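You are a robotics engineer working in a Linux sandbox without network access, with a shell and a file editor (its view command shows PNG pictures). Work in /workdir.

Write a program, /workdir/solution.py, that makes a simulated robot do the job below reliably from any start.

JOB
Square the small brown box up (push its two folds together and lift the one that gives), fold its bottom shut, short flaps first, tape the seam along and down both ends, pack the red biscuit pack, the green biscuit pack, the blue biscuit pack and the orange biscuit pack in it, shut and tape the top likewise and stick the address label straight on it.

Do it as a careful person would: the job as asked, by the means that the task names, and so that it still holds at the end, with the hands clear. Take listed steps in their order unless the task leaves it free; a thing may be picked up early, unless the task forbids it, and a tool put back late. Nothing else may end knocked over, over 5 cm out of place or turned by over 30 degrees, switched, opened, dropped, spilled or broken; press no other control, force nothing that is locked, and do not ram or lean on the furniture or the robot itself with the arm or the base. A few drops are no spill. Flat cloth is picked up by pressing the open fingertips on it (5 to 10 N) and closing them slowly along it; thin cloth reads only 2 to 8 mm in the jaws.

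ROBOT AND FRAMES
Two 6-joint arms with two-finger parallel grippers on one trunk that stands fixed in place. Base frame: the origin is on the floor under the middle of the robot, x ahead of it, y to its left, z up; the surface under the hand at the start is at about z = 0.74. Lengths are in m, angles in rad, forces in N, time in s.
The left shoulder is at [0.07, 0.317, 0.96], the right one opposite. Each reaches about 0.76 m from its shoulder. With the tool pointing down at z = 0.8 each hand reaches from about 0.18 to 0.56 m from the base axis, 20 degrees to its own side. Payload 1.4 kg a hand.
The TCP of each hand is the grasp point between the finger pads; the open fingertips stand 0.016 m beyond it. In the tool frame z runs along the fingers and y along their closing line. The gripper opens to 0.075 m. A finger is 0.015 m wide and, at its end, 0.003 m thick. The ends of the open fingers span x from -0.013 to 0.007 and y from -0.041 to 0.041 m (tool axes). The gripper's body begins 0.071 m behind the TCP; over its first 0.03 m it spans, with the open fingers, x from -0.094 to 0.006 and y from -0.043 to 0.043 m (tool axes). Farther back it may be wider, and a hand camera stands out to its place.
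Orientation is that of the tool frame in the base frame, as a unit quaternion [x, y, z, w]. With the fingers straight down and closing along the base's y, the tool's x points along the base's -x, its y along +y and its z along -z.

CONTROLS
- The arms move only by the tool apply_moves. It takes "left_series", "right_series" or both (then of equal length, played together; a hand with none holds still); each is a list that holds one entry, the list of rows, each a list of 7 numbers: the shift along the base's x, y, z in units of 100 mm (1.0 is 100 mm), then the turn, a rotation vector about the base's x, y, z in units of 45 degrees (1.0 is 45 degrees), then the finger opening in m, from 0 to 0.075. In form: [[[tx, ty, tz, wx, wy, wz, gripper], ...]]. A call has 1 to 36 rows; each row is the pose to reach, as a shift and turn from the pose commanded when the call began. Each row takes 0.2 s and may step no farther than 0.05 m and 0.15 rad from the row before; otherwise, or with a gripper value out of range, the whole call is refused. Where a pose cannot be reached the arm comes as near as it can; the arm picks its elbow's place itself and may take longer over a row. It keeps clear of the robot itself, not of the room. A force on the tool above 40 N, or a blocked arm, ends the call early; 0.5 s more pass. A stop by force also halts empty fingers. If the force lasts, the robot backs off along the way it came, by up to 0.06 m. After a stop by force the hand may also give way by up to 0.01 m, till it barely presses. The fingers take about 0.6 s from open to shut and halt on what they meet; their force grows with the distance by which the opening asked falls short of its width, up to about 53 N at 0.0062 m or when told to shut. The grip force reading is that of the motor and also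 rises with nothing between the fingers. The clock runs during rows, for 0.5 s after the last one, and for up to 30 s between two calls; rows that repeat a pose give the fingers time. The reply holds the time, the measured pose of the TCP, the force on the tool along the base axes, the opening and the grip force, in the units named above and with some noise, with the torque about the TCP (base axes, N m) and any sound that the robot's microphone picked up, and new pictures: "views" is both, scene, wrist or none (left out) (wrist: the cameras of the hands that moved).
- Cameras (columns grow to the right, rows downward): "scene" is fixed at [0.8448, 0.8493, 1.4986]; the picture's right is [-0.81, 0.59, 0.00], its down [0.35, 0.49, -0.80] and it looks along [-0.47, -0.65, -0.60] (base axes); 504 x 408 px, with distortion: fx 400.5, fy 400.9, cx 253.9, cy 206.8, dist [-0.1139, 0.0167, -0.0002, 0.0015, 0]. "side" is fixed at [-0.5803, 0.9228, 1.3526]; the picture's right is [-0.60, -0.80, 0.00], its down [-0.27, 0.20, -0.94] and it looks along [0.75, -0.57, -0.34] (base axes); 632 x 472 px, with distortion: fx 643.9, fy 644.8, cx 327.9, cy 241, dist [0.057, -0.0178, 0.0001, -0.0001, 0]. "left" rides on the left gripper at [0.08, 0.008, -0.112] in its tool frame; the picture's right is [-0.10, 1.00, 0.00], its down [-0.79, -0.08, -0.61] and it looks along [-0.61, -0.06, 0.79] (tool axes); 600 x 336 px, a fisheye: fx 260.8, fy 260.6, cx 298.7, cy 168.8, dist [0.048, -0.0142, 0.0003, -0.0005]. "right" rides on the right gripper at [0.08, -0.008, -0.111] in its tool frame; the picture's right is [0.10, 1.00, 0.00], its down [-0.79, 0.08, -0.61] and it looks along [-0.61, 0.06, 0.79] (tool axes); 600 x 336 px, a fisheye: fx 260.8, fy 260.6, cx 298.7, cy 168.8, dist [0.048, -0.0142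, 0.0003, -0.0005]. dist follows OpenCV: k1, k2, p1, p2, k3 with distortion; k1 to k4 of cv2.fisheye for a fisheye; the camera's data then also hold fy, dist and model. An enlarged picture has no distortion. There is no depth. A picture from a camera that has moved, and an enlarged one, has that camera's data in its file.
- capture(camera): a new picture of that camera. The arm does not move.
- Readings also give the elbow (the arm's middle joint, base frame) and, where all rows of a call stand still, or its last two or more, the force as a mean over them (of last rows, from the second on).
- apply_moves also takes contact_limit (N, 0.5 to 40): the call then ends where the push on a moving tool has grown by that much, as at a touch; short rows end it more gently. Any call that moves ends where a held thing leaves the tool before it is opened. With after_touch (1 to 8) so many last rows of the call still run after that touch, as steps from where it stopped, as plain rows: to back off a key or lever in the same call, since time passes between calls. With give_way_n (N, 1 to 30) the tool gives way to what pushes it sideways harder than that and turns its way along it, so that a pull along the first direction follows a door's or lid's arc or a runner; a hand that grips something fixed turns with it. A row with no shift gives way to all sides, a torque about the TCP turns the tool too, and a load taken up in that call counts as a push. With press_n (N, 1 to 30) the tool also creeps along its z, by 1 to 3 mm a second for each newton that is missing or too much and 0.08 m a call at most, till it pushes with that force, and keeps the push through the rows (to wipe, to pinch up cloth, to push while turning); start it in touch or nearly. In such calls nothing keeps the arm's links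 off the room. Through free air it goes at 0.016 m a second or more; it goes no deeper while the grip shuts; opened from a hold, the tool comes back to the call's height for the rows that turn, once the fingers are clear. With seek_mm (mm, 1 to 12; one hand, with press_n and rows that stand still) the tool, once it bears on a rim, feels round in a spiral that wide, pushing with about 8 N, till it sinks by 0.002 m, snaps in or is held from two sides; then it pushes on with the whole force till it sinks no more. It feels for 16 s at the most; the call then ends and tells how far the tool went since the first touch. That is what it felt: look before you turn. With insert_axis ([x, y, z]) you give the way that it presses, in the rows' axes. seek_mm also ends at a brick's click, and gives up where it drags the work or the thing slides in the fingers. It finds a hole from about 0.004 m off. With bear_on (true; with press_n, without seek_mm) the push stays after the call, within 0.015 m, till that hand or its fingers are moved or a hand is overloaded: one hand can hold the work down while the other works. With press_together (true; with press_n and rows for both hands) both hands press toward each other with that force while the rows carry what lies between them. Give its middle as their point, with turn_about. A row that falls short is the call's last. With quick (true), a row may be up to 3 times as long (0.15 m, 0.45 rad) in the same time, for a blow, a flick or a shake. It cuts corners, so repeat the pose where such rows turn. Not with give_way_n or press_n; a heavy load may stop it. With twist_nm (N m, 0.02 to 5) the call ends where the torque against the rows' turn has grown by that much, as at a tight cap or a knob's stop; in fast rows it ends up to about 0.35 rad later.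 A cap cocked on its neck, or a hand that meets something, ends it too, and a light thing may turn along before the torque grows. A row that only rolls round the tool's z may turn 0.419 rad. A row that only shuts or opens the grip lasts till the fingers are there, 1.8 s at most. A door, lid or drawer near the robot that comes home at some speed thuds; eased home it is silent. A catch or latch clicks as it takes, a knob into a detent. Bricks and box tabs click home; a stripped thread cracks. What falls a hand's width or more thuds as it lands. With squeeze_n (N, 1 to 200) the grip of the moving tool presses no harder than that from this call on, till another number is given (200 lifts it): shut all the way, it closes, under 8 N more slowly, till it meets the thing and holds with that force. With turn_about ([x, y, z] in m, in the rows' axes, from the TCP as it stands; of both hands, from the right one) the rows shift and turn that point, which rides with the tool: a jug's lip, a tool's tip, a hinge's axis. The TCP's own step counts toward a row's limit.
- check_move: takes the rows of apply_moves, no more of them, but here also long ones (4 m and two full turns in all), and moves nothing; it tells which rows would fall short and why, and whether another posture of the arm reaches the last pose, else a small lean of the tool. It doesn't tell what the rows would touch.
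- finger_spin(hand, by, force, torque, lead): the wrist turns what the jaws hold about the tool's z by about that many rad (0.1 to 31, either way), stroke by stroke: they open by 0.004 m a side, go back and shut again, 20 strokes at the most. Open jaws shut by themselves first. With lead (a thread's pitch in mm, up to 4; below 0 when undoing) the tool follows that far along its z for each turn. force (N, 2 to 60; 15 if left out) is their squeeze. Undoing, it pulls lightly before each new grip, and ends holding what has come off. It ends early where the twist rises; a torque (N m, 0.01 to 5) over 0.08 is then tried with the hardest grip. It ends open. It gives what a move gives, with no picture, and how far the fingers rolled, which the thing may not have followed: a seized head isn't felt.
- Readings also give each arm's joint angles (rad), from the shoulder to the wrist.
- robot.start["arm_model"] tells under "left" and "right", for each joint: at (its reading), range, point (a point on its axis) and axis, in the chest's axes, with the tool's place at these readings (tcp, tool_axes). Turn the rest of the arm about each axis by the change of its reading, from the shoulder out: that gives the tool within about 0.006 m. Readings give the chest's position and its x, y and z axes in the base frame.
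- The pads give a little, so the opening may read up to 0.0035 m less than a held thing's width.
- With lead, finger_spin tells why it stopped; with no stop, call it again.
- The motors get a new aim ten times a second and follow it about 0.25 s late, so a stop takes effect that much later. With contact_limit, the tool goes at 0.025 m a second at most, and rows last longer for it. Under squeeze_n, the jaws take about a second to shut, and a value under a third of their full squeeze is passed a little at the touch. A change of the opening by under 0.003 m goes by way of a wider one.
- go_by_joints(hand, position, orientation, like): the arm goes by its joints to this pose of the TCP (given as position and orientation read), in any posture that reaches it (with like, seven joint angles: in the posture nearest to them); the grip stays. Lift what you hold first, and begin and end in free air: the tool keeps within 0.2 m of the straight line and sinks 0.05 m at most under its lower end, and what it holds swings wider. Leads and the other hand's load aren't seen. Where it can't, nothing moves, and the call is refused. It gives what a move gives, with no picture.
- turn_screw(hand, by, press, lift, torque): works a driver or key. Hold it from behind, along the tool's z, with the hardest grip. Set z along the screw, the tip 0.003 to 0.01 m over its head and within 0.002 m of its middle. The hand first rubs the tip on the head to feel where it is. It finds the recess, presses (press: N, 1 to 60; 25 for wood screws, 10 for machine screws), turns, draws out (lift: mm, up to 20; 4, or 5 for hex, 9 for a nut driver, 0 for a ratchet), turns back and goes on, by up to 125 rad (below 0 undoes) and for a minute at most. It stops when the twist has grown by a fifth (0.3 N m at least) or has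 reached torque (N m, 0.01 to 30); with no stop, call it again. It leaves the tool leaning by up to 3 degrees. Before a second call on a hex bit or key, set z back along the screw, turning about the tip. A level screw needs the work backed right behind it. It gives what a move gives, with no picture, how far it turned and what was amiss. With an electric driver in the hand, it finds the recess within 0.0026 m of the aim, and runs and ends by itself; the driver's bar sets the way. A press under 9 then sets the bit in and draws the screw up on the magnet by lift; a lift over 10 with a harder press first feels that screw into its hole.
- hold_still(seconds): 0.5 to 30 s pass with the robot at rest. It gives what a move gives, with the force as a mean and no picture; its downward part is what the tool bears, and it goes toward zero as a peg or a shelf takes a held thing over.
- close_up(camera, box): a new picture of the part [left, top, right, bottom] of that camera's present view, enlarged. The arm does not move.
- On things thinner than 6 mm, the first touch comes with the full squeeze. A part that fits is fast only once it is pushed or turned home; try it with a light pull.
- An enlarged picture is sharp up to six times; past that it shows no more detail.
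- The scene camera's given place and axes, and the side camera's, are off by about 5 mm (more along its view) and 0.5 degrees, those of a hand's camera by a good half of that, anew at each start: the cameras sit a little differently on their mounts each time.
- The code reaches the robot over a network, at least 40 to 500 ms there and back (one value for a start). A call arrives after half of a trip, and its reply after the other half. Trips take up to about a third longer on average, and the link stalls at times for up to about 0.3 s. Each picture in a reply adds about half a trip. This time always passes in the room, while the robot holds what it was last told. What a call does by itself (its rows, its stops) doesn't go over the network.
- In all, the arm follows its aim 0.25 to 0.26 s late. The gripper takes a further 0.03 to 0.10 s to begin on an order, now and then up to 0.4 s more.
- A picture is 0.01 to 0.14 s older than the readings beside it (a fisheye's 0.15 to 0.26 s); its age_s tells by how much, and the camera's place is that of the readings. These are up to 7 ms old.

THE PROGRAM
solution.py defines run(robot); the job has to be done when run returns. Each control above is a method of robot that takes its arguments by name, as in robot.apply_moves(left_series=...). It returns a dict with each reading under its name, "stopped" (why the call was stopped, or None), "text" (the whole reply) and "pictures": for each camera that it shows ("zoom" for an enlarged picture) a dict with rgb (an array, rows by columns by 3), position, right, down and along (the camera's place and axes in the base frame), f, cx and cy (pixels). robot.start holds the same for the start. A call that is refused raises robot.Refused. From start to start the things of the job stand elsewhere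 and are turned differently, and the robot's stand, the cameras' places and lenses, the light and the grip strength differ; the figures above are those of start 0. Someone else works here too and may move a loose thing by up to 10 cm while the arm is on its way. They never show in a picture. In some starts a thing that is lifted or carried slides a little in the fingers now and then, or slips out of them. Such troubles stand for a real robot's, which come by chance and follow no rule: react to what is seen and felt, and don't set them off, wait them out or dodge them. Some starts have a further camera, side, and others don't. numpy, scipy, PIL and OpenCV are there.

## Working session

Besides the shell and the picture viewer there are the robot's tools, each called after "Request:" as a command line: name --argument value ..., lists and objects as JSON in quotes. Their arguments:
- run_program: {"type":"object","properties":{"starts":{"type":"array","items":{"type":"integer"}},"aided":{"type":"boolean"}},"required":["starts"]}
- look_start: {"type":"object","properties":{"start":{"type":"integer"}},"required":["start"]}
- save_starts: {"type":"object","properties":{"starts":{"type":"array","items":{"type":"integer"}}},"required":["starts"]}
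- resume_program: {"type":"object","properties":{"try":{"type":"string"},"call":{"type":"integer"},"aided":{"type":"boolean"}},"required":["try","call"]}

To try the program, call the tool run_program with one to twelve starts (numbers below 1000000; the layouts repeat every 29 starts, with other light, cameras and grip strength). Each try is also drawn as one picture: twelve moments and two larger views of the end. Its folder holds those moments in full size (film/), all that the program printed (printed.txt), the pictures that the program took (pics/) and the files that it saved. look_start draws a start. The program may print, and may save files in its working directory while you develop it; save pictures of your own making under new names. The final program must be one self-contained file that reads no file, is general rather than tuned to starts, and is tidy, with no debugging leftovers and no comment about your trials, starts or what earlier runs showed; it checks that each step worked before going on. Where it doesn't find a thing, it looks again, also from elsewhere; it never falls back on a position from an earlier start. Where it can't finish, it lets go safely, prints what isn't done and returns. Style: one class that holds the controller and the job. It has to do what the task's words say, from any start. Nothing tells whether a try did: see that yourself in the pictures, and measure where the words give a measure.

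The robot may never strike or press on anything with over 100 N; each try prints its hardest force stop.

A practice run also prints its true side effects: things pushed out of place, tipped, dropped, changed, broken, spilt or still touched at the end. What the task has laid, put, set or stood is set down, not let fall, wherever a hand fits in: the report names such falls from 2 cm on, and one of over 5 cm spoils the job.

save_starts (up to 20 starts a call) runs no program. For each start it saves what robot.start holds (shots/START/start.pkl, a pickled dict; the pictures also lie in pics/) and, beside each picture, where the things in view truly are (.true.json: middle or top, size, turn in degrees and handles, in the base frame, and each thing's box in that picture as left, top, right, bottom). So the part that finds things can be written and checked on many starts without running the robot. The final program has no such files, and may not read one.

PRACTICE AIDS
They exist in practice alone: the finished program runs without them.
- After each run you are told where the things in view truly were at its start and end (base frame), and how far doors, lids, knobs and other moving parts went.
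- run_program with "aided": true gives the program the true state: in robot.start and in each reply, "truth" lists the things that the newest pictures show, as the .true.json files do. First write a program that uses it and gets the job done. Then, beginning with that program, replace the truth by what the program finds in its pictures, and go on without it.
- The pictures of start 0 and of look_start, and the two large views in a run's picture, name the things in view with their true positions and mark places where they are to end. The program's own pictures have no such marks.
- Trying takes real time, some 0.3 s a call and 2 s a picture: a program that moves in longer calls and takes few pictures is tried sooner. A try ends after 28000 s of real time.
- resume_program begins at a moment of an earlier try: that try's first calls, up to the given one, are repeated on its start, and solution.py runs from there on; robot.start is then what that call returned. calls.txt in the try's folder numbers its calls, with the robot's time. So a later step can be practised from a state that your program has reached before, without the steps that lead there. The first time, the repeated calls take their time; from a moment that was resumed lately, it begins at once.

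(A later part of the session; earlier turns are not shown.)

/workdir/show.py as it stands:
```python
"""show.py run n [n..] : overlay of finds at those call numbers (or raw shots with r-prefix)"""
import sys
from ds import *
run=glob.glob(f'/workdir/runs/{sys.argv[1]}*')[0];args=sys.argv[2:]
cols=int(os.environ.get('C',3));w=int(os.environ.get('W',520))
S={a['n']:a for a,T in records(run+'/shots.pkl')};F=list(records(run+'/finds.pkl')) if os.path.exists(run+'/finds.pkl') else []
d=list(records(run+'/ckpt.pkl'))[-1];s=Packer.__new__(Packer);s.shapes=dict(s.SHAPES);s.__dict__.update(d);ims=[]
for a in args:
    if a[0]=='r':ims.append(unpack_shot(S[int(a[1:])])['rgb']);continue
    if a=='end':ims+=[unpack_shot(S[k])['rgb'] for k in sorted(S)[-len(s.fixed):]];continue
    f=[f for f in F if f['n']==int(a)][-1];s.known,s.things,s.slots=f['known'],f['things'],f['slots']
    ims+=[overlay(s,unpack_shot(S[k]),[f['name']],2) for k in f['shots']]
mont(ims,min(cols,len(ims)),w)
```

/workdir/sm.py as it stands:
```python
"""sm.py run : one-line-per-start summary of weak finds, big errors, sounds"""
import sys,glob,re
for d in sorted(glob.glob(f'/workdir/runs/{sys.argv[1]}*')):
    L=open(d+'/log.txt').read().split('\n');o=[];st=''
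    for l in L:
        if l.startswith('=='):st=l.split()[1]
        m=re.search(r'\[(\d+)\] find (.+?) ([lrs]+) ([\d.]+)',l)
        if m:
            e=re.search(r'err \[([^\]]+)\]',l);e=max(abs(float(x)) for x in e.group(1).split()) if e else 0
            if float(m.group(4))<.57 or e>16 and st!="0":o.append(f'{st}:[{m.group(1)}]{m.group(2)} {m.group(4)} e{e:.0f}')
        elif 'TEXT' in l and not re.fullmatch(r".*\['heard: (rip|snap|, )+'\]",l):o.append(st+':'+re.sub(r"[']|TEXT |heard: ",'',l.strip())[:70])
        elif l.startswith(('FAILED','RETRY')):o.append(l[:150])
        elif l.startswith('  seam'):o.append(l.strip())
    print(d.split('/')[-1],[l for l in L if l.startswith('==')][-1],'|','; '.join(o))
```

Request:
run_program --starts '[6,7,9,10,11]' --aided true

```text
start 6: the program ran to its end; ended at 342 s after 178 calls; force stops 0; side effects: none; picture: runs/065_start6/film.png
truly, at the start (base frame, m): small brown box middle [0.507, 0.176, 0.742], turned -73.0 degrees; red biscuit pack middle [0.533, 0.61, 0.767], turned -66.0 degrees; small brown box inside top [0.467, 0.164, 0.818], turned -73.0 degrees; green biscuit pack middle [0.449, 0.564, 0.767], turned -63.0 degrees; blue biscuit pack middle [0.602, 0.483, 0.767], turned -60.0 degrees; orange biscuit pack middle [0.517, 0.437, 0.767], turned -57.0 degrees; address label middle [0.535, -0.385, 0.823], turned -88.0 degrees; small brown box back bottom flap middle [0.469, 0.007, 0.751], turned to 0.0 degrees (shut 90.0, open 0.0); small brown box front bottom flap middle [0.425, 0.151, 0.742], turned to 0.0 degrees (shut 90.0, open 0.0); small brown box left bottom flap middle [0.418, 0.185, 0.748], turned to 0.0 degrees (shut 90.0, open 0.0); small brown box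 back wall middle [0.551, 0.033, 0.751], turned to 178.0 degrees (shut 90.0, open 0.0); small brown box left wall middle [0.497, 0.209, 0.748], turned to 2.0 degrees (shut 90.0, open 0.0); red tape gun middle [0.482, -0.224, 0.777], turned 7.0 degrees; pack board middle [0.525, 0.523, 0.744], turned -152.0 degrees; small brown box back top flap middle [0.634, 0.058, 0.751], turned to 0.0 degrees (shut 90.0, open 0.0); small brown box front top flap middle [0.59, 0.201, 0.742], turned to 0.0 degrees (shut 90.0, open 0.0)
truly, at the end (base frame, m): small brown box middle [0.429, 0.108, 0.742], turned -56.0 degrees; red biscuit pack middle [0.533, 0.61, 0.767], turned -66.0 degrees; small brown box inside top [0.394, 0.085, 0.818], turned -56.0 degrees; green biscuit pack middle [0.449, 0.564, 0.767], turned -63.0 degrees; blue biscuit pack middle [0.602, 0.483, 0.767], turned -60.0 degrees; orange biscuit pack middle [0.517, 0.437, 0.767], turned -57.0 degrees; address label middle [0.535, -0.385, 0.823], turned -88.0 degrees; small brown box right wall middle [0.507, -0.008, 0.813], turned to 68.2 degrees (shut 90.0, open 0.0); small brown box right bottom flap middle [0.438, -0.053, 0.813], turned to 1.3 degrees (shut 90.0, open 0.0); small brown box left wall middle [0.383, 0.178, 0.814], turned to 68.2 degrees (shut 90.0, open 0.0); small brown box left bottom flap middle [0.314, 0.133, 0.814], turned to 0.0 degrees (shut 90.0, open 0.0); small brown box back wall middle [0.46, 0.062, 0.885], turned to 111.8 degrees (shut 90.0, open 0.0); small brown box right top flap middle [0.575, 0.038, 0.813], turned to 0.0 degrees (shut 90.0, open 0.0); small brown box back bottom flap middle [0.388, 0.015, 0.885], turned to 0.0 degrees (shut 90.0, open 0.0); small brown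 box left top flap middle [0.452, 0.224, 0.814], turned to 0.7 degrees (shut 90.0, open 0.0); red tape gun middle [0.482, -0.224, 0.777], turned 7.0 degrees
truly, parts that move: small brown box back bottom flap turns from 90 (shut) to 0 (open) degrees: 0 at the start, 0 to 0 on the way, 0 at the end; small brown box front bottom flap turns from 90 (shut) to 0 (open) degrees: 0 at the start, 0 to 0.9 on the way, 0.9 at the end; small brown box left bottom flap turns from 90 (shut) to 0 (open) degrees: 0 at the start, 0 to 0 on the way, 0 at the end; small brown box back wall turns from 90 (shut) to 0 (open) degrees: 178 at the start, 86.1 to 178 on the way, 111.8 at the end; small brown box left wall turns from 90 (shut) to 0 (open) degrees: 2 at the start, 2 to 93.9 on the way, 68.2 at the end; small brown box back top flap turns from 90 (shut) to 0 (open) degrees: 0 at the start, 0 to 0 on the way, 0 at the end; small brown box front top flap turns from 90 (shut) to 0 (open) degrees: 0 at the start, 0 to 1.1 on the way, 1.1 at the end; small brown box left top flap turns from 90 (shut) to 0 (open) degrees: 0 at the start, 0 to 4.1 on the way, 0.7 at the end
FAILED RuntimeError('giving up after four tries')

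start 7: the program ran to its end; ended at 512 s after 236 calls; force stops 0; side effects: none; picture: runs/065_start7/film.png
truly, at the start (base frame, m): small brown box middle [0.491, 0.137, 0.742], turned -119.0 degrees; red biscuit pack middle [0.379, 0.447, 0.767], turned 50.0 degrees; small brown box inside top [0.454, 0.157, 0.818], turned -119.0 degrees; green biscuit pack middle [0.457, 0.39, 0.767], turned 53.0 degrees; blue biscuit pack middle [0.464, 0.563, 0.767], turned 56.0 degrees; orange biscuit pack middle [0.541, 0.507, 0.767], turned 59.0 degrees; address label middle [0.496, -0.378, 0.823], turned -88.0 degrees; small brown box right bottom flap middle [0.329, 0.016, 0.744], turned to -0.0 degrees (shut 90.0, open 0.0); small brown box back bottom flap middle [0.342, 0.048, 0.751], turned to 0.0 degrees (shut 90.0, open 0.0); small brown box back wall middle [0.418, 0.006, 0.751], turned to 178.0 degrees (shut 90.0, open 0.0); small brown box back top flap middle [0.493, -0.036, 0.751], turned to 0.0 degrees (shut 90.0, open 0.0); small brown box front bottom flap middle [0.416, 0.179, 0.742], turned to 0.0 degrees (shut 90.0, open 0.0); red tape gun middle [0.445, -0.217, 0.777], turned 7.0 degrees; small brown box left bottom flap middle [0.436, 0.208, 0.748], turned to 0.0 degrees (shut 90.0, open 0.0); small brown box left wall middle [0.508, 0.167, 0.748], turned to 2.0 degrees (shut 90.0, open 0.0); small brown box front top flap middle [0.566, 0.094, 0.742], turned to 0.0 degrees (shut 90.0, open 0.0)
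truly, at the end (base frame, m): small brown box middle [0.354, 0.052, 0.864], turned -78.0 degrees; red biscuit pack middle [0.379, 0.447, 0.767], turned 50.0 degrees; small brown box inside top [0.429, 0.068, 0.906], turned -78.0 degrees; green biscuit pack middle [0.457, 0.39, 0.767], turned 53.0 degrees; blue biscuit pack middle [0.464, 0.563, 0.767], turned 56.0 degrees; orange biscuit pack middle [0.541, 0.507, 0.767], turned 59.0 degrees; address label middle [0.496, -0.378, 0.823], turned -88.0 degrees; small brown box left bottom flap middle [0.407, 0.148, 0.946], turned to 1.5 degrees (shut 90.0, open 0.0); small brown box left wall middle [0.407, 0.149, 0.864], turned to 67.7 degrees (shut 90.0, open 0.0); small brown box back bottom flap middle [0.506, 0.026, 0.95], turned to -1.4 degrees (shut 90.0, open 0.0); small brown box right bottom flap middle [0.451, -0.07, 0.946], turned to 1.4 degrees (shut 90.0, open 0.0); small brown box back wall middle [0.505, 0.026, 0.864], turned to 112.3 degrees (shut 90.0, open 0.0); small brown box front bottom flap middle [0.353, 0.052, 0.95], turned to -1.4 degrees (shut 90.0, open 0.0); small brown box left top flap middle [0.407, 0.148, 0.782], turned to 1.1 degrees (shut 90.0, open 0.0); small brown box right wall middle [0.451, -0.071, 0.864], turned to 67.7 degrees (shut 90.0, open 0.0); small brown box back top flap middle [0.504, 0.026, 0.778], turned to 0.6 degrees (shut 90.0, open 0.0)
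truly, parts that move: small brown box right bottom flap turns from 90 (shut) to 0 (open) degrees: -0 at the start, -0 to 7.7 on the way, 1.4 at the end; small brown box back bottom flap turns from 90 (shut) to 0 (open) degrees: 0 at the start, -2.3 to 0.1 on the way, -1.4 at the end; small brown box back wall turns from 90 (shut) to 0 (open) degrees: 178 at the start, 84.9 to 178 on the way, 112.3 at the end; small brown box back top flap turns from 90 (shut) to 0 (open) degrees: 0 at the start, 0 to 0.6 on the way, 0.6 at the end; small brown box front bottom flap turns from 90 (shut) to 0 (open) degrees: 0 at the start, -1.4 to 0.1 on the way, -1.4 at the end; small brown box left bottom flap turns from 90 (shut) to 0 (open) degrees: 0 at the start, -0.2 to 3.1 on the way, 1.5 at the end; small brown box left wall turns from 90 (shut) to 0 (open) degrees: 2 at the start, 2 to 95.1 on the way, 67.7 at the end; small brown box front top flap turns from 90 (shut) to 0 (open) degrees: 0 at the start, -1.6 to 1.5 on the way, 1.3 at the end
FAILED RuntimeError('giving up after four tries')

start 9: the program ran to its end; ended at 1099 s after 593 calls; force stops 0; side effects: none; picture: runs/065_start9/film.png
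truly, at the start (base frame, m): small brown box middle [0.49, 0.058, 0.742], turned -118.0 degrees; red biscuit pack middle [0.414, 0.339, 0.767], turned 74.0 degrees; small brown box inside top [0.453, 0.078, 0.818], turned -118.0 degrees; green biscuit pack middle [0.508, 0.32, 0.767], turned 77.0 degrees; blue biscuit pack middle [0.442, 0.48, 0.767], turned 80.0 degrees; orange biscuit pack middle [0.536, 0.461, 0.767], turned 83.0 degrees; address label middle [0.551, -0.531, 0.823], turned -88.0 degrees; red tape gun middle [0.498, -0.371, 0.777], turned 7.0 degrees; tape board middle [0.503, -0.453, 0.744], turned -88.0 degrees; label feeder middle [0.577, -0.53, 0.785], turned -88.0 degrees; small brown box right top flap middle [0.475, -0.144, 0.744], turned to -0.0 degrees (shut 90.0, open 0.0); pack board middle [0.475, 0.4, 0.744], turned -11.0 degrees; small brown box right wall middle [0.402, -0.105, 0.744], turned to 2.0 degrees (shut 90.0, open 0.0); small brown box right bottom flap middle [0.33, -0.066, 0.744], turned to -0.0 degrees (shut 90.0, open 0.0); small brown box back top flap middle [0.495, -0.115, 0.751], turned to 0.0 degrees (shut 90.0, open 0.0); small brown box back wall middle [0.419, -0.074, 0.751], turned to 178.0 degrees (shut 90.0, open 0.0)
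truly, at the end (base frame, m): small brown box middle [0.437, 0.109, 0.79], turned -6.0 degrees; red biscuit pack middle [0.378, 0.08, 0.766], turned 179.0 degrees; small brown box inside top [0.429, 0.033, 0.748], turned -6.0 degrees; green biscuit pack middle [0.485, 0.072, 0.766], turned -12.0 degrees; blue biscuit pack middle [0.372, 0.018, 0.766], turned -6.0 degrees; orange biscuit pack middle [0.476, 0.004, 0.766], turned -5.0 degrees; address label middle [0.433, 0.005, 0.84], turned -95.0 degrees; small brown box left top flap middle [0.357, 0.04, 0.834], turned to 89.9 degrees (shut 90.0, open 0.0); small brown box front top flap middle [0.433, 0.071, 0.838], turned to 90.2 degrees (shut 90.0, open 0.0); small brown box left wall middle [0.319, 0.043, 0.79], turned to 89.0 degrees (shut 90.0, open 0.0); small brown box back wall middle [0.424, -0.044, 0.79], turned to 91.0 degrees (shut 90.0, open 0.0); small brown box back top flap middle [0.427, -0.006, 0.838], turned to 89.9 degrees (shut 90.0, open 0.0); pack board middle [0.475, 0.4, 0.744], turned -11.0 degrees; small brown box left bottom flap middle [0.357, 0.04, 0.745], turned to 89.7 degrees (shut 90.0, open 0.0); red tape gun middle [0.501, -0.377, 0.777], turned 6.0 degrees; small brown box front bottom flap middle [0.433, 0.071, 0.742], turned to 90.0 degrees (shut 90.0, open 0.0)
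truly, parts that move: small brown box right top flap turns from 90 (shut) to 0 (open) degrees: -0 at the start, -0 to 114.7 on the way, 89.9 at the end; small brown box right wall turns from 90 (shut) to 0 (open) degrees: 2 at the start, 2 to 94.8 on the way, 89 at the end; small brown box right bottom flap turns from 90 (shut) to 0 (open) degrees: -0 at the start, -0 to 118 on the way, 89.7 at the end; small brown box back top flap turns from 90 (shut) to 0 (open) degrees: 0 at the start, -1.3 to 90.3 on the way, 89.9 at the end; small brown box back wall turns from 90 (shut) to 0 (open) degrees: 178 at the start, 85.2 to 178 on the way, 91 at the end; small brown box back bottom flap turns from 90 (shut) to 0 (open) degrees: 0 at the start, -3.4 to 90.3 on the way, 90 at the end; small brown box left bottom flap turns from 90 (shut) to 0 (open) degrees: 0 at the start, 0 to 119 on the way, 89.7 at the end; small brown box front bottom flap turns from 90 (shut) to 0 (open) degrees: 0 at the start, -1.8 to 90.3 on the way, 90 at the end

start 10: the program ran to its end; ended at 336 s after 169 calls; force stops 0; side effects: none; picture: runs/065_start10/film.png
truly, at the start (base frame, m): small brown box middle [0.427, 0.123, 0.742], turned -80.0 degrees; red biscuit pack middle [0.376, 0.363, 0.767], turned 69.0 degrees; small brown box inside top [0.385, 0.115, 0.818], turned -80.0 degrees; green biscuit pack middle [0.468, 0.336, 0.767], turned 72.0 degrees; blue biscuit pack middle [0.417, 0.501, 0.767], turned 75.0 degrees; orange biscuit pack middle [0.509, 0.474, 0.767], turned 78.0 degrees; address label middle [0.503, -0.435, 0.823], turned -90.0 degrees; small brown box back bottom flap middle [0.368, -0.04, 0.751], turned to 0.0 degrees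 (shut 90.0, open 0.0); pack board middle [0.443, 0.418, 0.744], turned -16.0 degrees; small brown box front bottom flap middle [0.342, 0.107, 0.742], turned to 0.0 degrees (shut 90.0, open 0.0); small brown box left bottom flap middle [0.339, 0.143, 0.748], turned to 0.0 degrees (shut 90.0, open 0.0); small brown box back wall middle [0.453, -0.025, 0.751], turned to 178.0 degrees (shut 90.0, open 0.0); small brown box left wall middle [0.42, 0.157, 0.748], turned to 2.0 degrees (shut 90.0, open 0.0); small brown box back top flap middle [0.538, -0.009, 0.751], turned to 0.0 degrees (shut 90.0, open 0.0); small brown box front top flap middle [0.512, 0.138, 0.742], turned to 0.0 degrees (shut 90.0, open 0.0); small brown box left top flap middle [0.502, 0.172, 0.748], turned to 0.0 degrees (shut 90.0, open 0.0)
truly, at the end (base frame, m): small brown box middle [0.412, 0.09, 0.742], turned -59.0 degrees; red biscuit pack middle [0.376, 0.363, 0.767], turned 69.0 degrees; small brown box inside top [0.376, 0.068, 0.818], turned -59.0 degrees; green biscuit pack middle [0.468, 0.336, 0.767], turned 72.0 degrees; blue biscuit pack middle [0.417, 0.501, 0.767], turned 75.0 degrees; orange biscuit pack middle [0.509, 0.474, 0.767], turned 78.0 degrees; address label middle [0.503, -0.435, 0.823], turned -90.0 degrees; small brown box left wall middle [0.368, 0.161, 0.814], turned to 67.6 degrees (shut 90.0, open 0.0); small brown box left bottom flap middle [0.298, 0.118, 0.814], turned to 0.0 degrees (shut 90.0, open 0.0); small brown box right bottom flap middle [0.414, -0.072, 0.813], turned to 1.3 degrees (shut 90.0, open 0.0); small brown box right wall middle [0.485, -0.03, 0.812], turned to 67.6 degrees (shut 90.0, open 0.0); small brown box left top flap middle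 [0.439, 0.203, 0.814], turned to 0.7 degrees (shut 90.0, open 0.0); small brown box right top flap middle [0.555, 0.013, 0.812], turned to 0.0 degrees (shut 90.0, open 0.0); small brown box back bottom flap middle [0.368, -0.004, 0.884], turned to 0.0 degrees (shut 90.0, open 0.0); small brown box back wall middle [0.441, 0.041, 0.884], turned to 112.4 degrees (shut 90.0, open 0.0); red tape gun middle [0.456, -0.273, 0.777], turned 5.0 degrees
truly, parts that move: small brown box back bottom flap turns from 90 (shut) to 0 (open) degrees: 0 at the start, 0 to 0 on the way, 0 at the end; small brown box front bottom flap turns from 90 (shut) to 0 (open) degrees: 0 at the start, 0 to 0.1 on the way, 0.1 at the end; small brown box left bottom flap turns from 90 (shut) to 0 (open) degrees: 0 at the start, 0 to 0 on the way, 0 at the end; small brown box back wall turns from 90 (shut) to 0 (open) degrees: 178 at the start, 79.2 to 178 on the way, 112.4 at the end; small brown box left wall turns from 90 (shut) to 0 (open) degrees: 2 at the start, 2 to 100.8 on the way, 67.6 at the end; small brown box back top flap turns from 90 (shut) to 0 (open) degrees: 0 at the start, 0 to 0 on the way, 0 at the end; small brown box front top flap turns from 90 (shut) to 0 (open) degrees: 0 at the start, 0 to 1.5 on the way, 1.1 at the end; small brown box left top flap turns from 90 (shut) to 0 (open) degrees: 0 at the start, 0 to 4.4 on the way, 0.7 at the end
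FAILED RuntimeError('giving up after four tries')

start 11: the program ran to its end; ended at 1115 s after 626 calls; force stops 0; side effects: none; picture: runs/065_start11/film.png
truly, at the start (base frame, m): small brown box middle [0.432, 0.034, 0.742], turned -14.0 degrees; red biscuit pack middle [0.504, 0.47, 0.767], turned -106.0 degrees; small brown box inside top [0.422, -0.007, 0.818], turned -14.0 degrees; green biscuit pack middle [0.41, 0.488, 0.767], turned -103.0 degrees; blue biscuit pack middle [0.476, 0.329, 0.767], turned -100.0 degrees; orange biscuit pack middle [0.382, 0.347, 0.767], turned -97.0 degrees; address label middle [0.575, -0.533, 0.823], turned -86.0 degrees; small brown box left bottom flap middle [0.378, -0.038, 0.748], turned to 0.0 degrees (shut 90.0, open 0.0); small brown box front bottom flap middle [0.411, -0.05, 0.742], turned to 0.0 degrees (shut 90.0, open 0.0); small brown box left wall middle [0.398, 0.042, 0.748], turned to 2.0 degrees (shut 90.0, open 0.0); small brown box left top flap middle [0.418, 0.122, 0.748], turned to 0.0 degrees (shut 90.0, open 0.0); small brown box front top flap middle [0.453, 0.117, 0.742], turned to 0.0 degrees (shut 90.0, open 0.0); pack board middle [0.443, 0.408, 0.744], turned 169.0 degrees; small brown box back bottom flap middle [0.557, -0.087, 0.751], turned to 0.0 degrees (shut 90.0, open 0.0); small brown box back wall middle [0.578, -0.003, 0.751], turned to 178.0 degrees (shut 90.0, open 0.0); small brown box back top flap middle [0.599, 0.081, 0.751], turned to 0.0 degrees (shut 90.0, open 0.0)
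truly, at the end (base frame, m): small brown box middle [0.446, 0.102, 0.79], turned -6.0 degrees; red biscuit pack middle [0.385, 0.074, 0.766], turned -3.0 degrees; small brown box inside top [0.439, 0.025, 0.748], turned -6.0 degrees; green biscuit pack middle [0.487, 0.063, 0.766], turned 170.0 degrees; blue biscuit pack middle [0.387, 0.011, 0.766], turned -7.0 degrees; orange biscuit pack middle [0.491, -0.002, 0.766], turned -5.0 degrees; address label middle [0.443, -0.002, 0.84], turned -96.0 degrees; small brown box left top flap middle [0.367, 0.033, 0.834], turned to 89.9 degrees (shut 90.0, open 0.0); small brown box front top flap middle [0.443, 0.064, 0.838], turned to 90.2 degrees (shut 90.0, open 0.0); small brown box left wall middle [0.329, 0.036, 0.79], turned to 88.7 degrees (shut 90.0, open 0.0); small brown box back wall middle [0.434, -0.052, 0.79], turned to 91.3 degrees (shut 90.0, open 0.0); small brown box back top flap middle [0.438, -0.014, 0.838], turned to 89.9 degrees (shut 90.0, open 0.0); pack board middle [0.443, 0.408, 0.744], turned 169.0 degrees; small brown box left bottom flap middle [0.367, 0.033, 0.745], turned to 89.7 degrees (shut 90.0, open 0.0); red tape gun middle [0.513, -0.378, 0.777], turned 10.0 degrees; small brown box front bottom flap middle [0.443, 0.064, 0.742], turned to 90.0 degrees (shut 90.0, open 0.0)
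truly, parts that move: small brown box left bottom flap turns from 90 (shut) to 0 (open) degrees: 0 at the start, 0 to 117.6 on the way, 89.7 at the end; small brown box front bottom flap turns from 90 (shut) to 0 (open) degrees: 0 at the start, -1.5 to 90.3 on the way, 90 at the end; small brown box left wall turns from 90 (shut) to 0 (open) degrees: 2 at the start, 2 to 94.3 on the way, 88.7 at the end; small brown box left top flap turns from 90 (shut) to 0 (open) degrees: 0 at the start, -0.1 to 114.6 on the way, 89.9 at the end; small brown box front top flap turns from 90 (shut) to 0 (open) degrees: 0 at the start, -2.7 to 90.3 on the way, 90.2 at the end; small brown box back bottom flap turns from 90 (shut) to 0 (open) degrees: 0 at the start, -2.2 to 90.3 on the way, 90 at the end; small brown box back wall turns from 90 (shut) to 0 (open) degrees: 178 at the start, 85.7 to 178 on the way, 91.3 at the end; small brown box back top flap turns from 90 (shut) to 0 (open) degrees: 0 at the start, -1.6 to 90.3 on the way, 89.9 at the end
```

```bash
cd /workdir; python3 sm.py 065 | cut -c1-700; for r in 6 7 10 9 11; do echo "## $r"; grep -n "== 1" -A22 runs/065_start$r/log.txt | grep -E "rack -?[0-9]{1,2} |RETRY|==" | grep -v "rack -8" | cut -c1-150 | head -4; done; grep -E "square|fold" runs/065_start10/moves.txt | head -14 | cut -c1-170
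```

```text
065_start10 == 2 stand it on end call 83 t=146 | 2:[97]box 0.00 e50; 2:[102]box 0.00 e50; 2:[113]box 0.00 e50; RETRY [113] cannot find the box stand_up:969 tip:965 see:688; 2:[125]box 0.00 e50; 2:[131] ["left hand out of reach, approached as far as the arm can: row ; RETRY [131] a pose is out of reach stand_up:969 tip:957 both:311 move:83; 2:[143]box 0.00 e50; 2:[149] ["left hand out of reach, approached as far as the arm can: row ; RETRY [149] a pose is out of reach stand_up:969 tip:957 both:311 move:83; 2:[161]box 0.56 e29; 2:[161]box 0.00 e50; 2:[166]box 0.61 e28; 2:[167] ["left hand out of reach, approached as far as the arm can: row ; RETRY [167] a pose is out of reach stand_up:969 tip:
065_start11 == end call 626 t=1115 | seam True taped True rrrrrrrrrrrrrs; seam True taped True rrrrrrrrrrrrrs
065_start6 == 2 stand it on end call 92 t=160 | 1:[49]box 0.89 e21; 1:[58]box 0.84 e21; 1:[67]box 0.83 e20; 1:[77]box 0.86 e17; 1:[92]box 0.80 e20; 2:[97]box 0.89 e20; 2:[106]box 0.00 e55; 2:[111]box 0.00 e55; 2:[122]box 0.00 e55; RETRY [122] cannot find the box stand_up:969 tip:965 see:688; 2:[134]box 0.73 e18; 2:[134]box 0.00 e55; 2:[139]box 0.78 e19; 2:[140] ["left hand out of reach, approached as far as the arm can: row ; RETRY [140] a pose is out of reach stand_up:969 tip:957 both:311 move:83; 2:[152]box 0.00 e55; 2:[157]box 0.76 e17; 2:[158] ["left hand out of reach, approached as far as the arm can: row ; RETRY [158] a pose is out of reach stand_up:969 tip:957 both:311 move:83; 2:[170
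065_start7 == 5 shut and tape the bottom call 186 t=332 | 1:[74] [stopped in row 2 (right hand): the arm was blocked (hand on some; RETRY [74] stopped in row 2 (right hand): the arm was blocked (hand on something  square:903 move:83 move:303; 1:[86]box 0.00 e72; 4:[162]box 0.55 e6; 4:[170]box 0.00 e51; 4:[175]box 0.00 e51; 4:[186]box 0.57 e23; RETRY [189] missed the far flap seal:1340 fold_longs:1141 pinch_far:1096; 5:[201]box 0.63 e18; 5:[201]box 0.58 e25; 5:[201]box 0.00 e23; 5:[201]box 0.00 e23; RETRY [204] missed the far flap seal:1340 fold_longs:1141 pinch_far:1096; 5:[216]box 0.60 e23; 5:[216]box 0.58 e29; 5:[216]box 0.00 e20; 5:[216]box 0.00 e20; 5:[216]box 0.00 e20; RETRY [219] misse
065_start9 == end call 593 t=1099 | seam True taped True rrrrrrrrrrrs; seam True taped True rrrrrrrrrrrrs
## 6
21:== 1 square the box up call 44 t=89
28-== 2 stand it on end call 92 t=160
29-  [97] find box slr 0.89 2s at [386 71 818] ypr [3 -0 -0] rack -9 up [-1 -2 -0 -1] | err [-3 -20 1] yaw -0.8 th 80 Bb=0 Bt=0 Lb=0 Lt=1 Rb=0 Rt=0
30-  [106] find box slr 0.00 (best 0.38) 6s at [430 30 863] ypr [0 0 0] rack -9 up [0 0 0 0] | err [-15 -55 49] yaw -33.7 th 68 Bb=0 Bt=0 Lb=0 Lt=1 Rb
## 7
21:== 1 square the box up call 44 t=93
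27-RETRY [74] stopped in row 2 (right hand): the arm was blocked (hand on something  square:903 move:83 move:303
29-  [86] find box sslr 0.00 (best 0.49) 7s at [342 108 818] ypr [-3 0 0] rack 0 up [0 0 0 0] | err [-5 8 72] yaw -0.4 th 2 Bb=0 Fb=0 Ft=0 Lb=0 Lt=0
34-  [125] find box slr 0.83 1s at [339 109 818] ypr [-2 0 0] rack -10 up [1 -0 -0 -0] | err [-6 5 0] yaw 0.1 th 80 Bb=0 Bt=0 Lb=0 Rb=0 Rt=0
## 10
21:== 1 square the box up call 44 t=88
25-  [73] find box slr 0.86 2s at [368 41 765] ypr [2 -0 2] rack -77 up [0 0 -0 0] | err [4 -4 2] yaw -0.5 th 13 Bb=0 Bt=0 Lb=0 Lt=0 Rb=0 Rt=0
26-  [83] find box slr 0.85 2s at [370 54 818] ypr [0 0 0] rack -9 up [-1 0 0 -0] | err [4 -5 0] yaw -0.6 th 80 Bb=0 Bt=0 Lb=0 Rb=0 Rt=0
27-== 2 stand it on end call 83 t=146
## 9
21:== 1 square the box up call 44 t=93
25-  [73] find box slr 0.81 2s at [405 -41 766] ypr [-0 0 2] rack -79 up [-0 0 0 -0] | err [1 -4 5] yaw -0.2 th 12 Bb=0 Bt=0 Lb=0 Lt=0 Rb=0 Rt=0
26-  [83] find box slr 0.81 2s at [408 -39 818] ypr [-1 0 0] rack -10 up [-1 -1 0 -1] | err [1 -5 0] yaw -0.2 th 80 Bb=0 Bt=0 Lb=0 Lt=1 Rb=0 Rt=0
27-== 2 stand it on end call 83 t=153
## 11
21:== 1 square the box up call 44 t=92
28-  [96] find box slr 0.86 2s at [427 -22 764] ypr [1 -0 2] rack -78 up [0 -0 0 -0] | err [-3 7 4] yaw -0.2 th 12 Bb=0 Bt=0 Lb=0 Lt=0 Rb=0 Rt=0
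29-  [106] find box slr 0.87 2s at [429 -17 818] ypr [2 0 0] rack -10 up [-1 -2 0 -0] | err [-5 4 0] yaw 0.2 th 80 Bb=0 Bt=0 Lb=0 Lt=1 Rb=0 Rt=0
30-== 2 stand it on end call 106 t=182
[59] square:892 L [365 230 804] e[-1 1 -0] 1° w0 F[-5 -0 2] R [373 -168 818] e[3 1 0] 1° w16 F[-7 -1 1]
[60] square:893 L [363 229 754] e[-3 -0 8] 1° w0 F[-0 0 10] R [366 -169 761] e[-3 -0 9] 1° w15 F[-0 -1 8]
[61] square:895 R [372 -149 761] e[3 -10 9] 1° w15 F[-6 -7 9]
[62] square:899 L [363 227 755] e[0 -2 1] 1° w0 F[5 10 12] R [375 -140 762] e[3 9 1] 1° w16 F[-4 -9 5]
[63] square:901 R [373 -139 786] e[1 10 0] 1° w16 F[-1 -6 -5]
[64] square:903 L [363 226 755] e[-0 -3 1] 2° w0 F[4 16 12] R [372 -138 788] e[0 12 2] 1° w16 F[-0 -11 -4]
[69] square:903 L [363 226 755] e[0 -3 1] 2° w0 F[5 20 12] R [373 -137 792] e[1 13 6] 2° w17 F[1 -14 -3]
[74] square:915 L [364 230 754] e[1 1 1] 1° w0 F[3 7 8] R [372 -2 912] e[-2 -7 4] 2° w16 F[-7 -9 6]
[75] square:919 L [363 229 761] e[0 2 -2] 2° w0 F[-0 8 -5]
[76] square:920 L [368 169 762] e[4 2 -1] 1° w0 F[-4 7 -0] R [371 -57 911] e[-4 -1 4] 1° w15 F[6 -1 4]
[77] square:922 L [364 338 926] e[2 1 1] 0° w0 F[-7 -3 -2]
[78] square:925 R [374 -53 911] e[-0 2 4] 1° w15 F[6 2 4]
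[79] square:928 R [373 -135 944] e[-2 1 -3] 1° w16 F[-1 2 -3]
```

```bash
cd /workdir && for r in 10 6 7 9 11; do echo "## $r"; grep -E "tip:9" runs/065_start$r/moves.txt | head -5 | cut -c1-150; done; sed -n 27,48p runs/065_start7/log.txt | cut -c1-190; python3 show.py 065_start10 85 97 2>&1 | tail -2
```

```text
## 10
[89] tip:957 L [319 199 816] e[-10 -3 -5] 3° w0 F[0 2 3] R [322 -98 813] e[-9 -3 -9] 3° w0 F[1 -2 3]
[90] tip:958 L [323 180 819] e[-6 1 -3] 1° w0 F[-1 6 3] R [336 -74 821] e[6 -3 -1] 2° w0 F[-2 -6 5]
[91] tip:959 L [428 173 943] e[-2 -6 6] 2° w0 F[-8 -1 -1] R [427 -67 943] e[-4 5 6] 2° w0 F[-11 -1 -0]
[92] tip:961 L [430 148 938] e[-1 -8 0] 2° w0 F[9 3 -0] R [426 -89 942] e[-5 6 4] 2° w0 F[6 1 0]
[93] tip:963 L [431 199 906] e[-0 0 1] 0° w0 F[-9 -3 -0] R [429 -137 907] e[-1 1 3] 1° w0 F[-9 3 -0]
## 6
[98] tip:957 L [325 213 817] e[-14 -4 -6] 5° w0 F[-1 2 1] R [343 -84 812] e[-11 -5 -11] 4° w0 F[0 -2 3]
[99] tip:958 L [337 196 820] e[-3 2 -3] 1° w0 F[-1 6 5] R [362 -60 823] e[9 -4 0] 2° w0 F[-1 -6 3]
[100] tip:959 L [422 192 943] e[-2 -7 5] 2° w0 F[-9 -2 -0] R [434 -47 942] e[-3 5 4] 1° w0 F[-10 -1 -1]
[101] tip:961 L [431 147 945] e[0 -9 7] 1° w0 F[-9 -1 -0] R [425 -90 939] e[-5 5 1] 2° w0 F[8 1 -1]
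[102] tip:963 L [431 199 905] e[0 0 1] 0° w0 F[-10 -4 1] R [431 -138 907] e[1 -0 3] 1° w0 F[-5 1 0]
## 7
[131] tip:957 L [297 257 819] e[-5 -0 -3] 1° w0 F[-0 3 2] R [291 -43 817] e[-4 -4 -5] 1° w0 F[2 -0 5]
[132] tip:958 L [301 238 820] e[-0 3 -2] 1° w0 F[1 9 -3] R [302 -20 822] e[7 -4 -0] 2° w0 F[-2 -9 5]
[133] tip:959 L [432 232 940] e[-2 1 2] 1° w0 F[-11 0 -1] R [429 -22 938] e[1 -2 -0] 1° w0 F[-8 -3 -1]
[134] tip:961 L [430 150 937] e[-0 -5 -0] 2° w0 F[9 3 -1] R [428 -91 941] e[-2 5 3] 1° w0 F[-10 2 -2]
[135] tip:963 L [431 197 906] e[0 -1 1] 0° w0 F[-9 -4 1] R [430 -136 910] e[-1 3 5] 1° w0 F[-9 2 -0]
## 9
[89] tip:957 L [364 111 817] e[-7 2 -5] 2° w0 F[1 2 4] R [358 -188 818] e[-7 1 -4] 2° w0 F[1 -2 4]
[90] tip:958 L [373 86 824] e[3 0 2] 0° w0 F[-3 7 6] R [364 -168 820] e[-2 -3 -2] 1° w0 F[1 -6 4]
[91] tip:959 L [430 85 938] e[-3 1 0] 0° w0 F[-11 2 -2] R [428 -168 937] e[-0 -2 -1] 1° w0 F[-7 -1 -1]
[92] tip:961 L [428 157 938] e[-3 2 -0] 0° w0 F[-9 1 -2] R [432 -95 935] e[1 -0 -3] 0° w0 F[7 -5 -1]
[93] tip:963 L [430 199 907] e[-1 1 2] 0° w0 F[-9 -4 1] R [430 -139 904] e[-1 -1 -0] 0° w0 F[-9 2 -0]
## 11
[112] tip:957 L [371 132 812] e[-14 2 -10] 5° w0 F[-0 2 2] R [379 -167 813] e[-13 -0 -9] 5° w0 F[0 -1 3]
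[113] tip:958 L [390 108 824] e[5 1 2] 1° w0 F[-4 7 5] R [390 -147 819] e[-1 -3 -3] 1° w0 F[1 -6 3]
[114] tip:959 L [425 103 941] e[-2 -5 3] 1° w0 F[-10 -1 -1] R [430 -137 943] e[-3 6 5] 2° w0 F[-10 1 -0]
[115] tip:961 L [427 148 945] e[-3 -8 7] 2° w0 F[-8 -2 -0] R [430 -89 938] e[-1 6 0] 2° w0 F[10 -2 -1]
[116] tip:963 L [430 199 906] e[-0 0 1] 0° w0 F[-10 -3 -0] R [430 -137 907] e[-0 1 2] 0° w0 F[-9 2 0]
RETRY [74] stopped in row 2 (right hand): the arm was blocked (hand on something  square:903 move:83 move:303
  [86] find box sslr 0.90 2s at [341 103 746] ypr [-2 0 0] rack -88 up [0 -0 0 0] | err [-6 3 -0] yaw 0.0 th 2 Bb=0 Fb=0 Ft=0 Lb=0 Lt=0
  [86] find box sslr 0.00 (best 0.49) 7s at [342 108 818] ypr [-3 0 0] rack 0 up [0 0 0 0] | err [-5 8 72] yaw -0.4 th 2 Bb=0 Fb=0 Ft=0 Lb=0 Lt=0
  [91] find box slr 0.83 2s at [342 104 746] ypr [-2 0 0] rack -88 up [0 0 0 0] | err [-5 3 -0] yaw 0.1 th 2 Bb=0 Bt=0 Fb=0 Ft=0 Lb=0 Lt=0 Rb=0 Rt=0
  [100] find box slr 0.84 2s at [339 93 746] ypr [-2 0 -0] rack -88 up [0 -0 0 0] | err [-6 3 -0] yaw -0.0 th 2 Bb=0 Bt=0 Fb=0 Ft=0 Lb=0 Lt=0 Rb=0
  [110] find box slr 0.81 2s at [343 110 763] ypr [-1 0 -2] rack -88 up [-0 0 -0 0] | err [-6 7 2] yaw -0.2 th 2 Bb=0 Bt=0 Fb=0 Ft=0 Lb=0 Lt=0 Rb=0 Rt=0
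  [115] find box slr 0.67 1s at [343 114 765] ypr [-1 -0 -0] rack -81 up [-0 0 0 -0] | err [-6 10 3] yaw 0.2 th 12 Bb=0 Bt=0 Lb=0 Lt=0 Rb=0 Rt=0
  [125] find box slr 0.83 1s at [339 109 818] ypr [-2 0 0] rack -10 up [1 -0 -0 -0] | err [-6 5 0] yaw 0.1 th 80 Bb=0 Bt=0 Lb=0 Rb=0 Rt=0
== 2 stand it on end call 125 t=216
  [130] find box slr 0.86 1s at [338 108 818] ypr [-2 0 0] rack -10 up [-0 -0 -0 -0] | err [-7 5 0] yaw 0.4 th 80 Bb=0 Bt=0 Lb=0 Lt=1 Rb=0 Rt=0
  [139] find box slr 0.59 7s at [409 14 863] ypr [17 0 -0] rack -13 up [3 -1 8 1] | err [-6 -16 -1] yaw -0.0 th 62 Bb=0 Lb=0 Lt=1 Rb=0 Rt=0
== 3 lay the tape gun ready call 139 t=241
  [143] find gun sr 0.72 3s at [343 -243 777] ypr [6 -0 -0] | err [-11.2 3.1 0.3] c [104.3 15.1 -0.4]
  [150] find gun rs 0.71 1s at [335 -369 810] ypr [0 0 -2] | err [-8.9 0.6 1.6] c [94.0 9.4 1.7]
  [157] find gun sr 0.78 3s at [340 -374 777] ypr [83 0 -0] | err [-7.9 2.2 -0.1] c [92.3 10.0 0.2]
== 4 fold the short bottom flaps call 157 t=275
  [162] find box slr 0.55 6s at [409 28 863] ypr [16 0 -0] rack -15 up [3 -1 8 1] | err [-6 -2 -1] yaw -2.3 th 62 Bb=0 Fb=0 Lb=0 Lt=1 Rb=0 Rt=0
  [170] find box slr 0.00 (best 0.52) 7s at [409 28 863] ypr [16 0 0] rack 0 up [0 67 0 67] | err [-14 -51 -1] yaw -1.6 th 68 Bb=-2 Fb=-1 Lb=-0 Lt=1 Rb=2 Rt=-1
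  [175] find box lrss 0.00 (best 0.56) 8s at [409 28 863] ypr [16 0 0] rack 0 up [0 67 0 67] | err [-14 -51 -1] yaw -1.6 th 68 Bb=-2 Fb=-1 Lb=-0 Lt=1 Rb=2 Rt=-1
  [186] find box sslr 0.57 9s at [415 101 863] ypr [16 -0 -0] rack -3 up [10 68 0 56] | err [-8 23 -1] yaw -0.6 th 68 Bb=-2 Fb=-1 Ft=2 Lb=-0 Lt=1 Rb=2
== 5 shut and tape the bottom call 186 t=332
RETRY [189] missed the far flap seal:1340 fold_longs:1141 pinch_far:1096
      ~~~~~~~~~~~~~~~~~~~~~~~~~~~~~~~~^^^^
IndexError: list index out of range
```

```bash
cd /workdir && cat show.py
```

```text
"""show.py run n [n..] : overlay of finds at those call numbers (or raw shots with r-prefix)"""
import sys
from ds import *
run=glob.glob(f'/workdir/runs/{sys.argv[1]}*')[0];args=sys.argv[2:]
cols=int(os.environ.get('C',3));w=int(os.environ.get('W',520))
S={a['n']:a for a,T in records(run+'/shots.pkl')};F=list(records(run+'/finds.pkl')) if os.path.exists(run+'/finds.pkl') else []
d=list(records(run+'/ckpt.pkl'))[-1];s=Packer.__new__(Packer);s.shapes=dict(s.SHAPES);s.__dict__.update(d);ims=[]
for a in args:
    if a[0]=='r':ims.append(unpack_shot(S[int(a[1:])])['rgb']);continue
    if a=='end':ims+=[unpack_shot(S[k])['rgb'] for k in sorted(S)[-len(s.fixed):]];continue
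    f=[f for f in F if f['n']==int(a)][-1];s.known,s.things,s.slots=f['known'],f['things'],f['slots']
    ims+=[overlay(s,unpack_shot(S[k]),[f['name']],2) for k in f['shots']]
mont(ims,min(cols,len(ims)),w)
```

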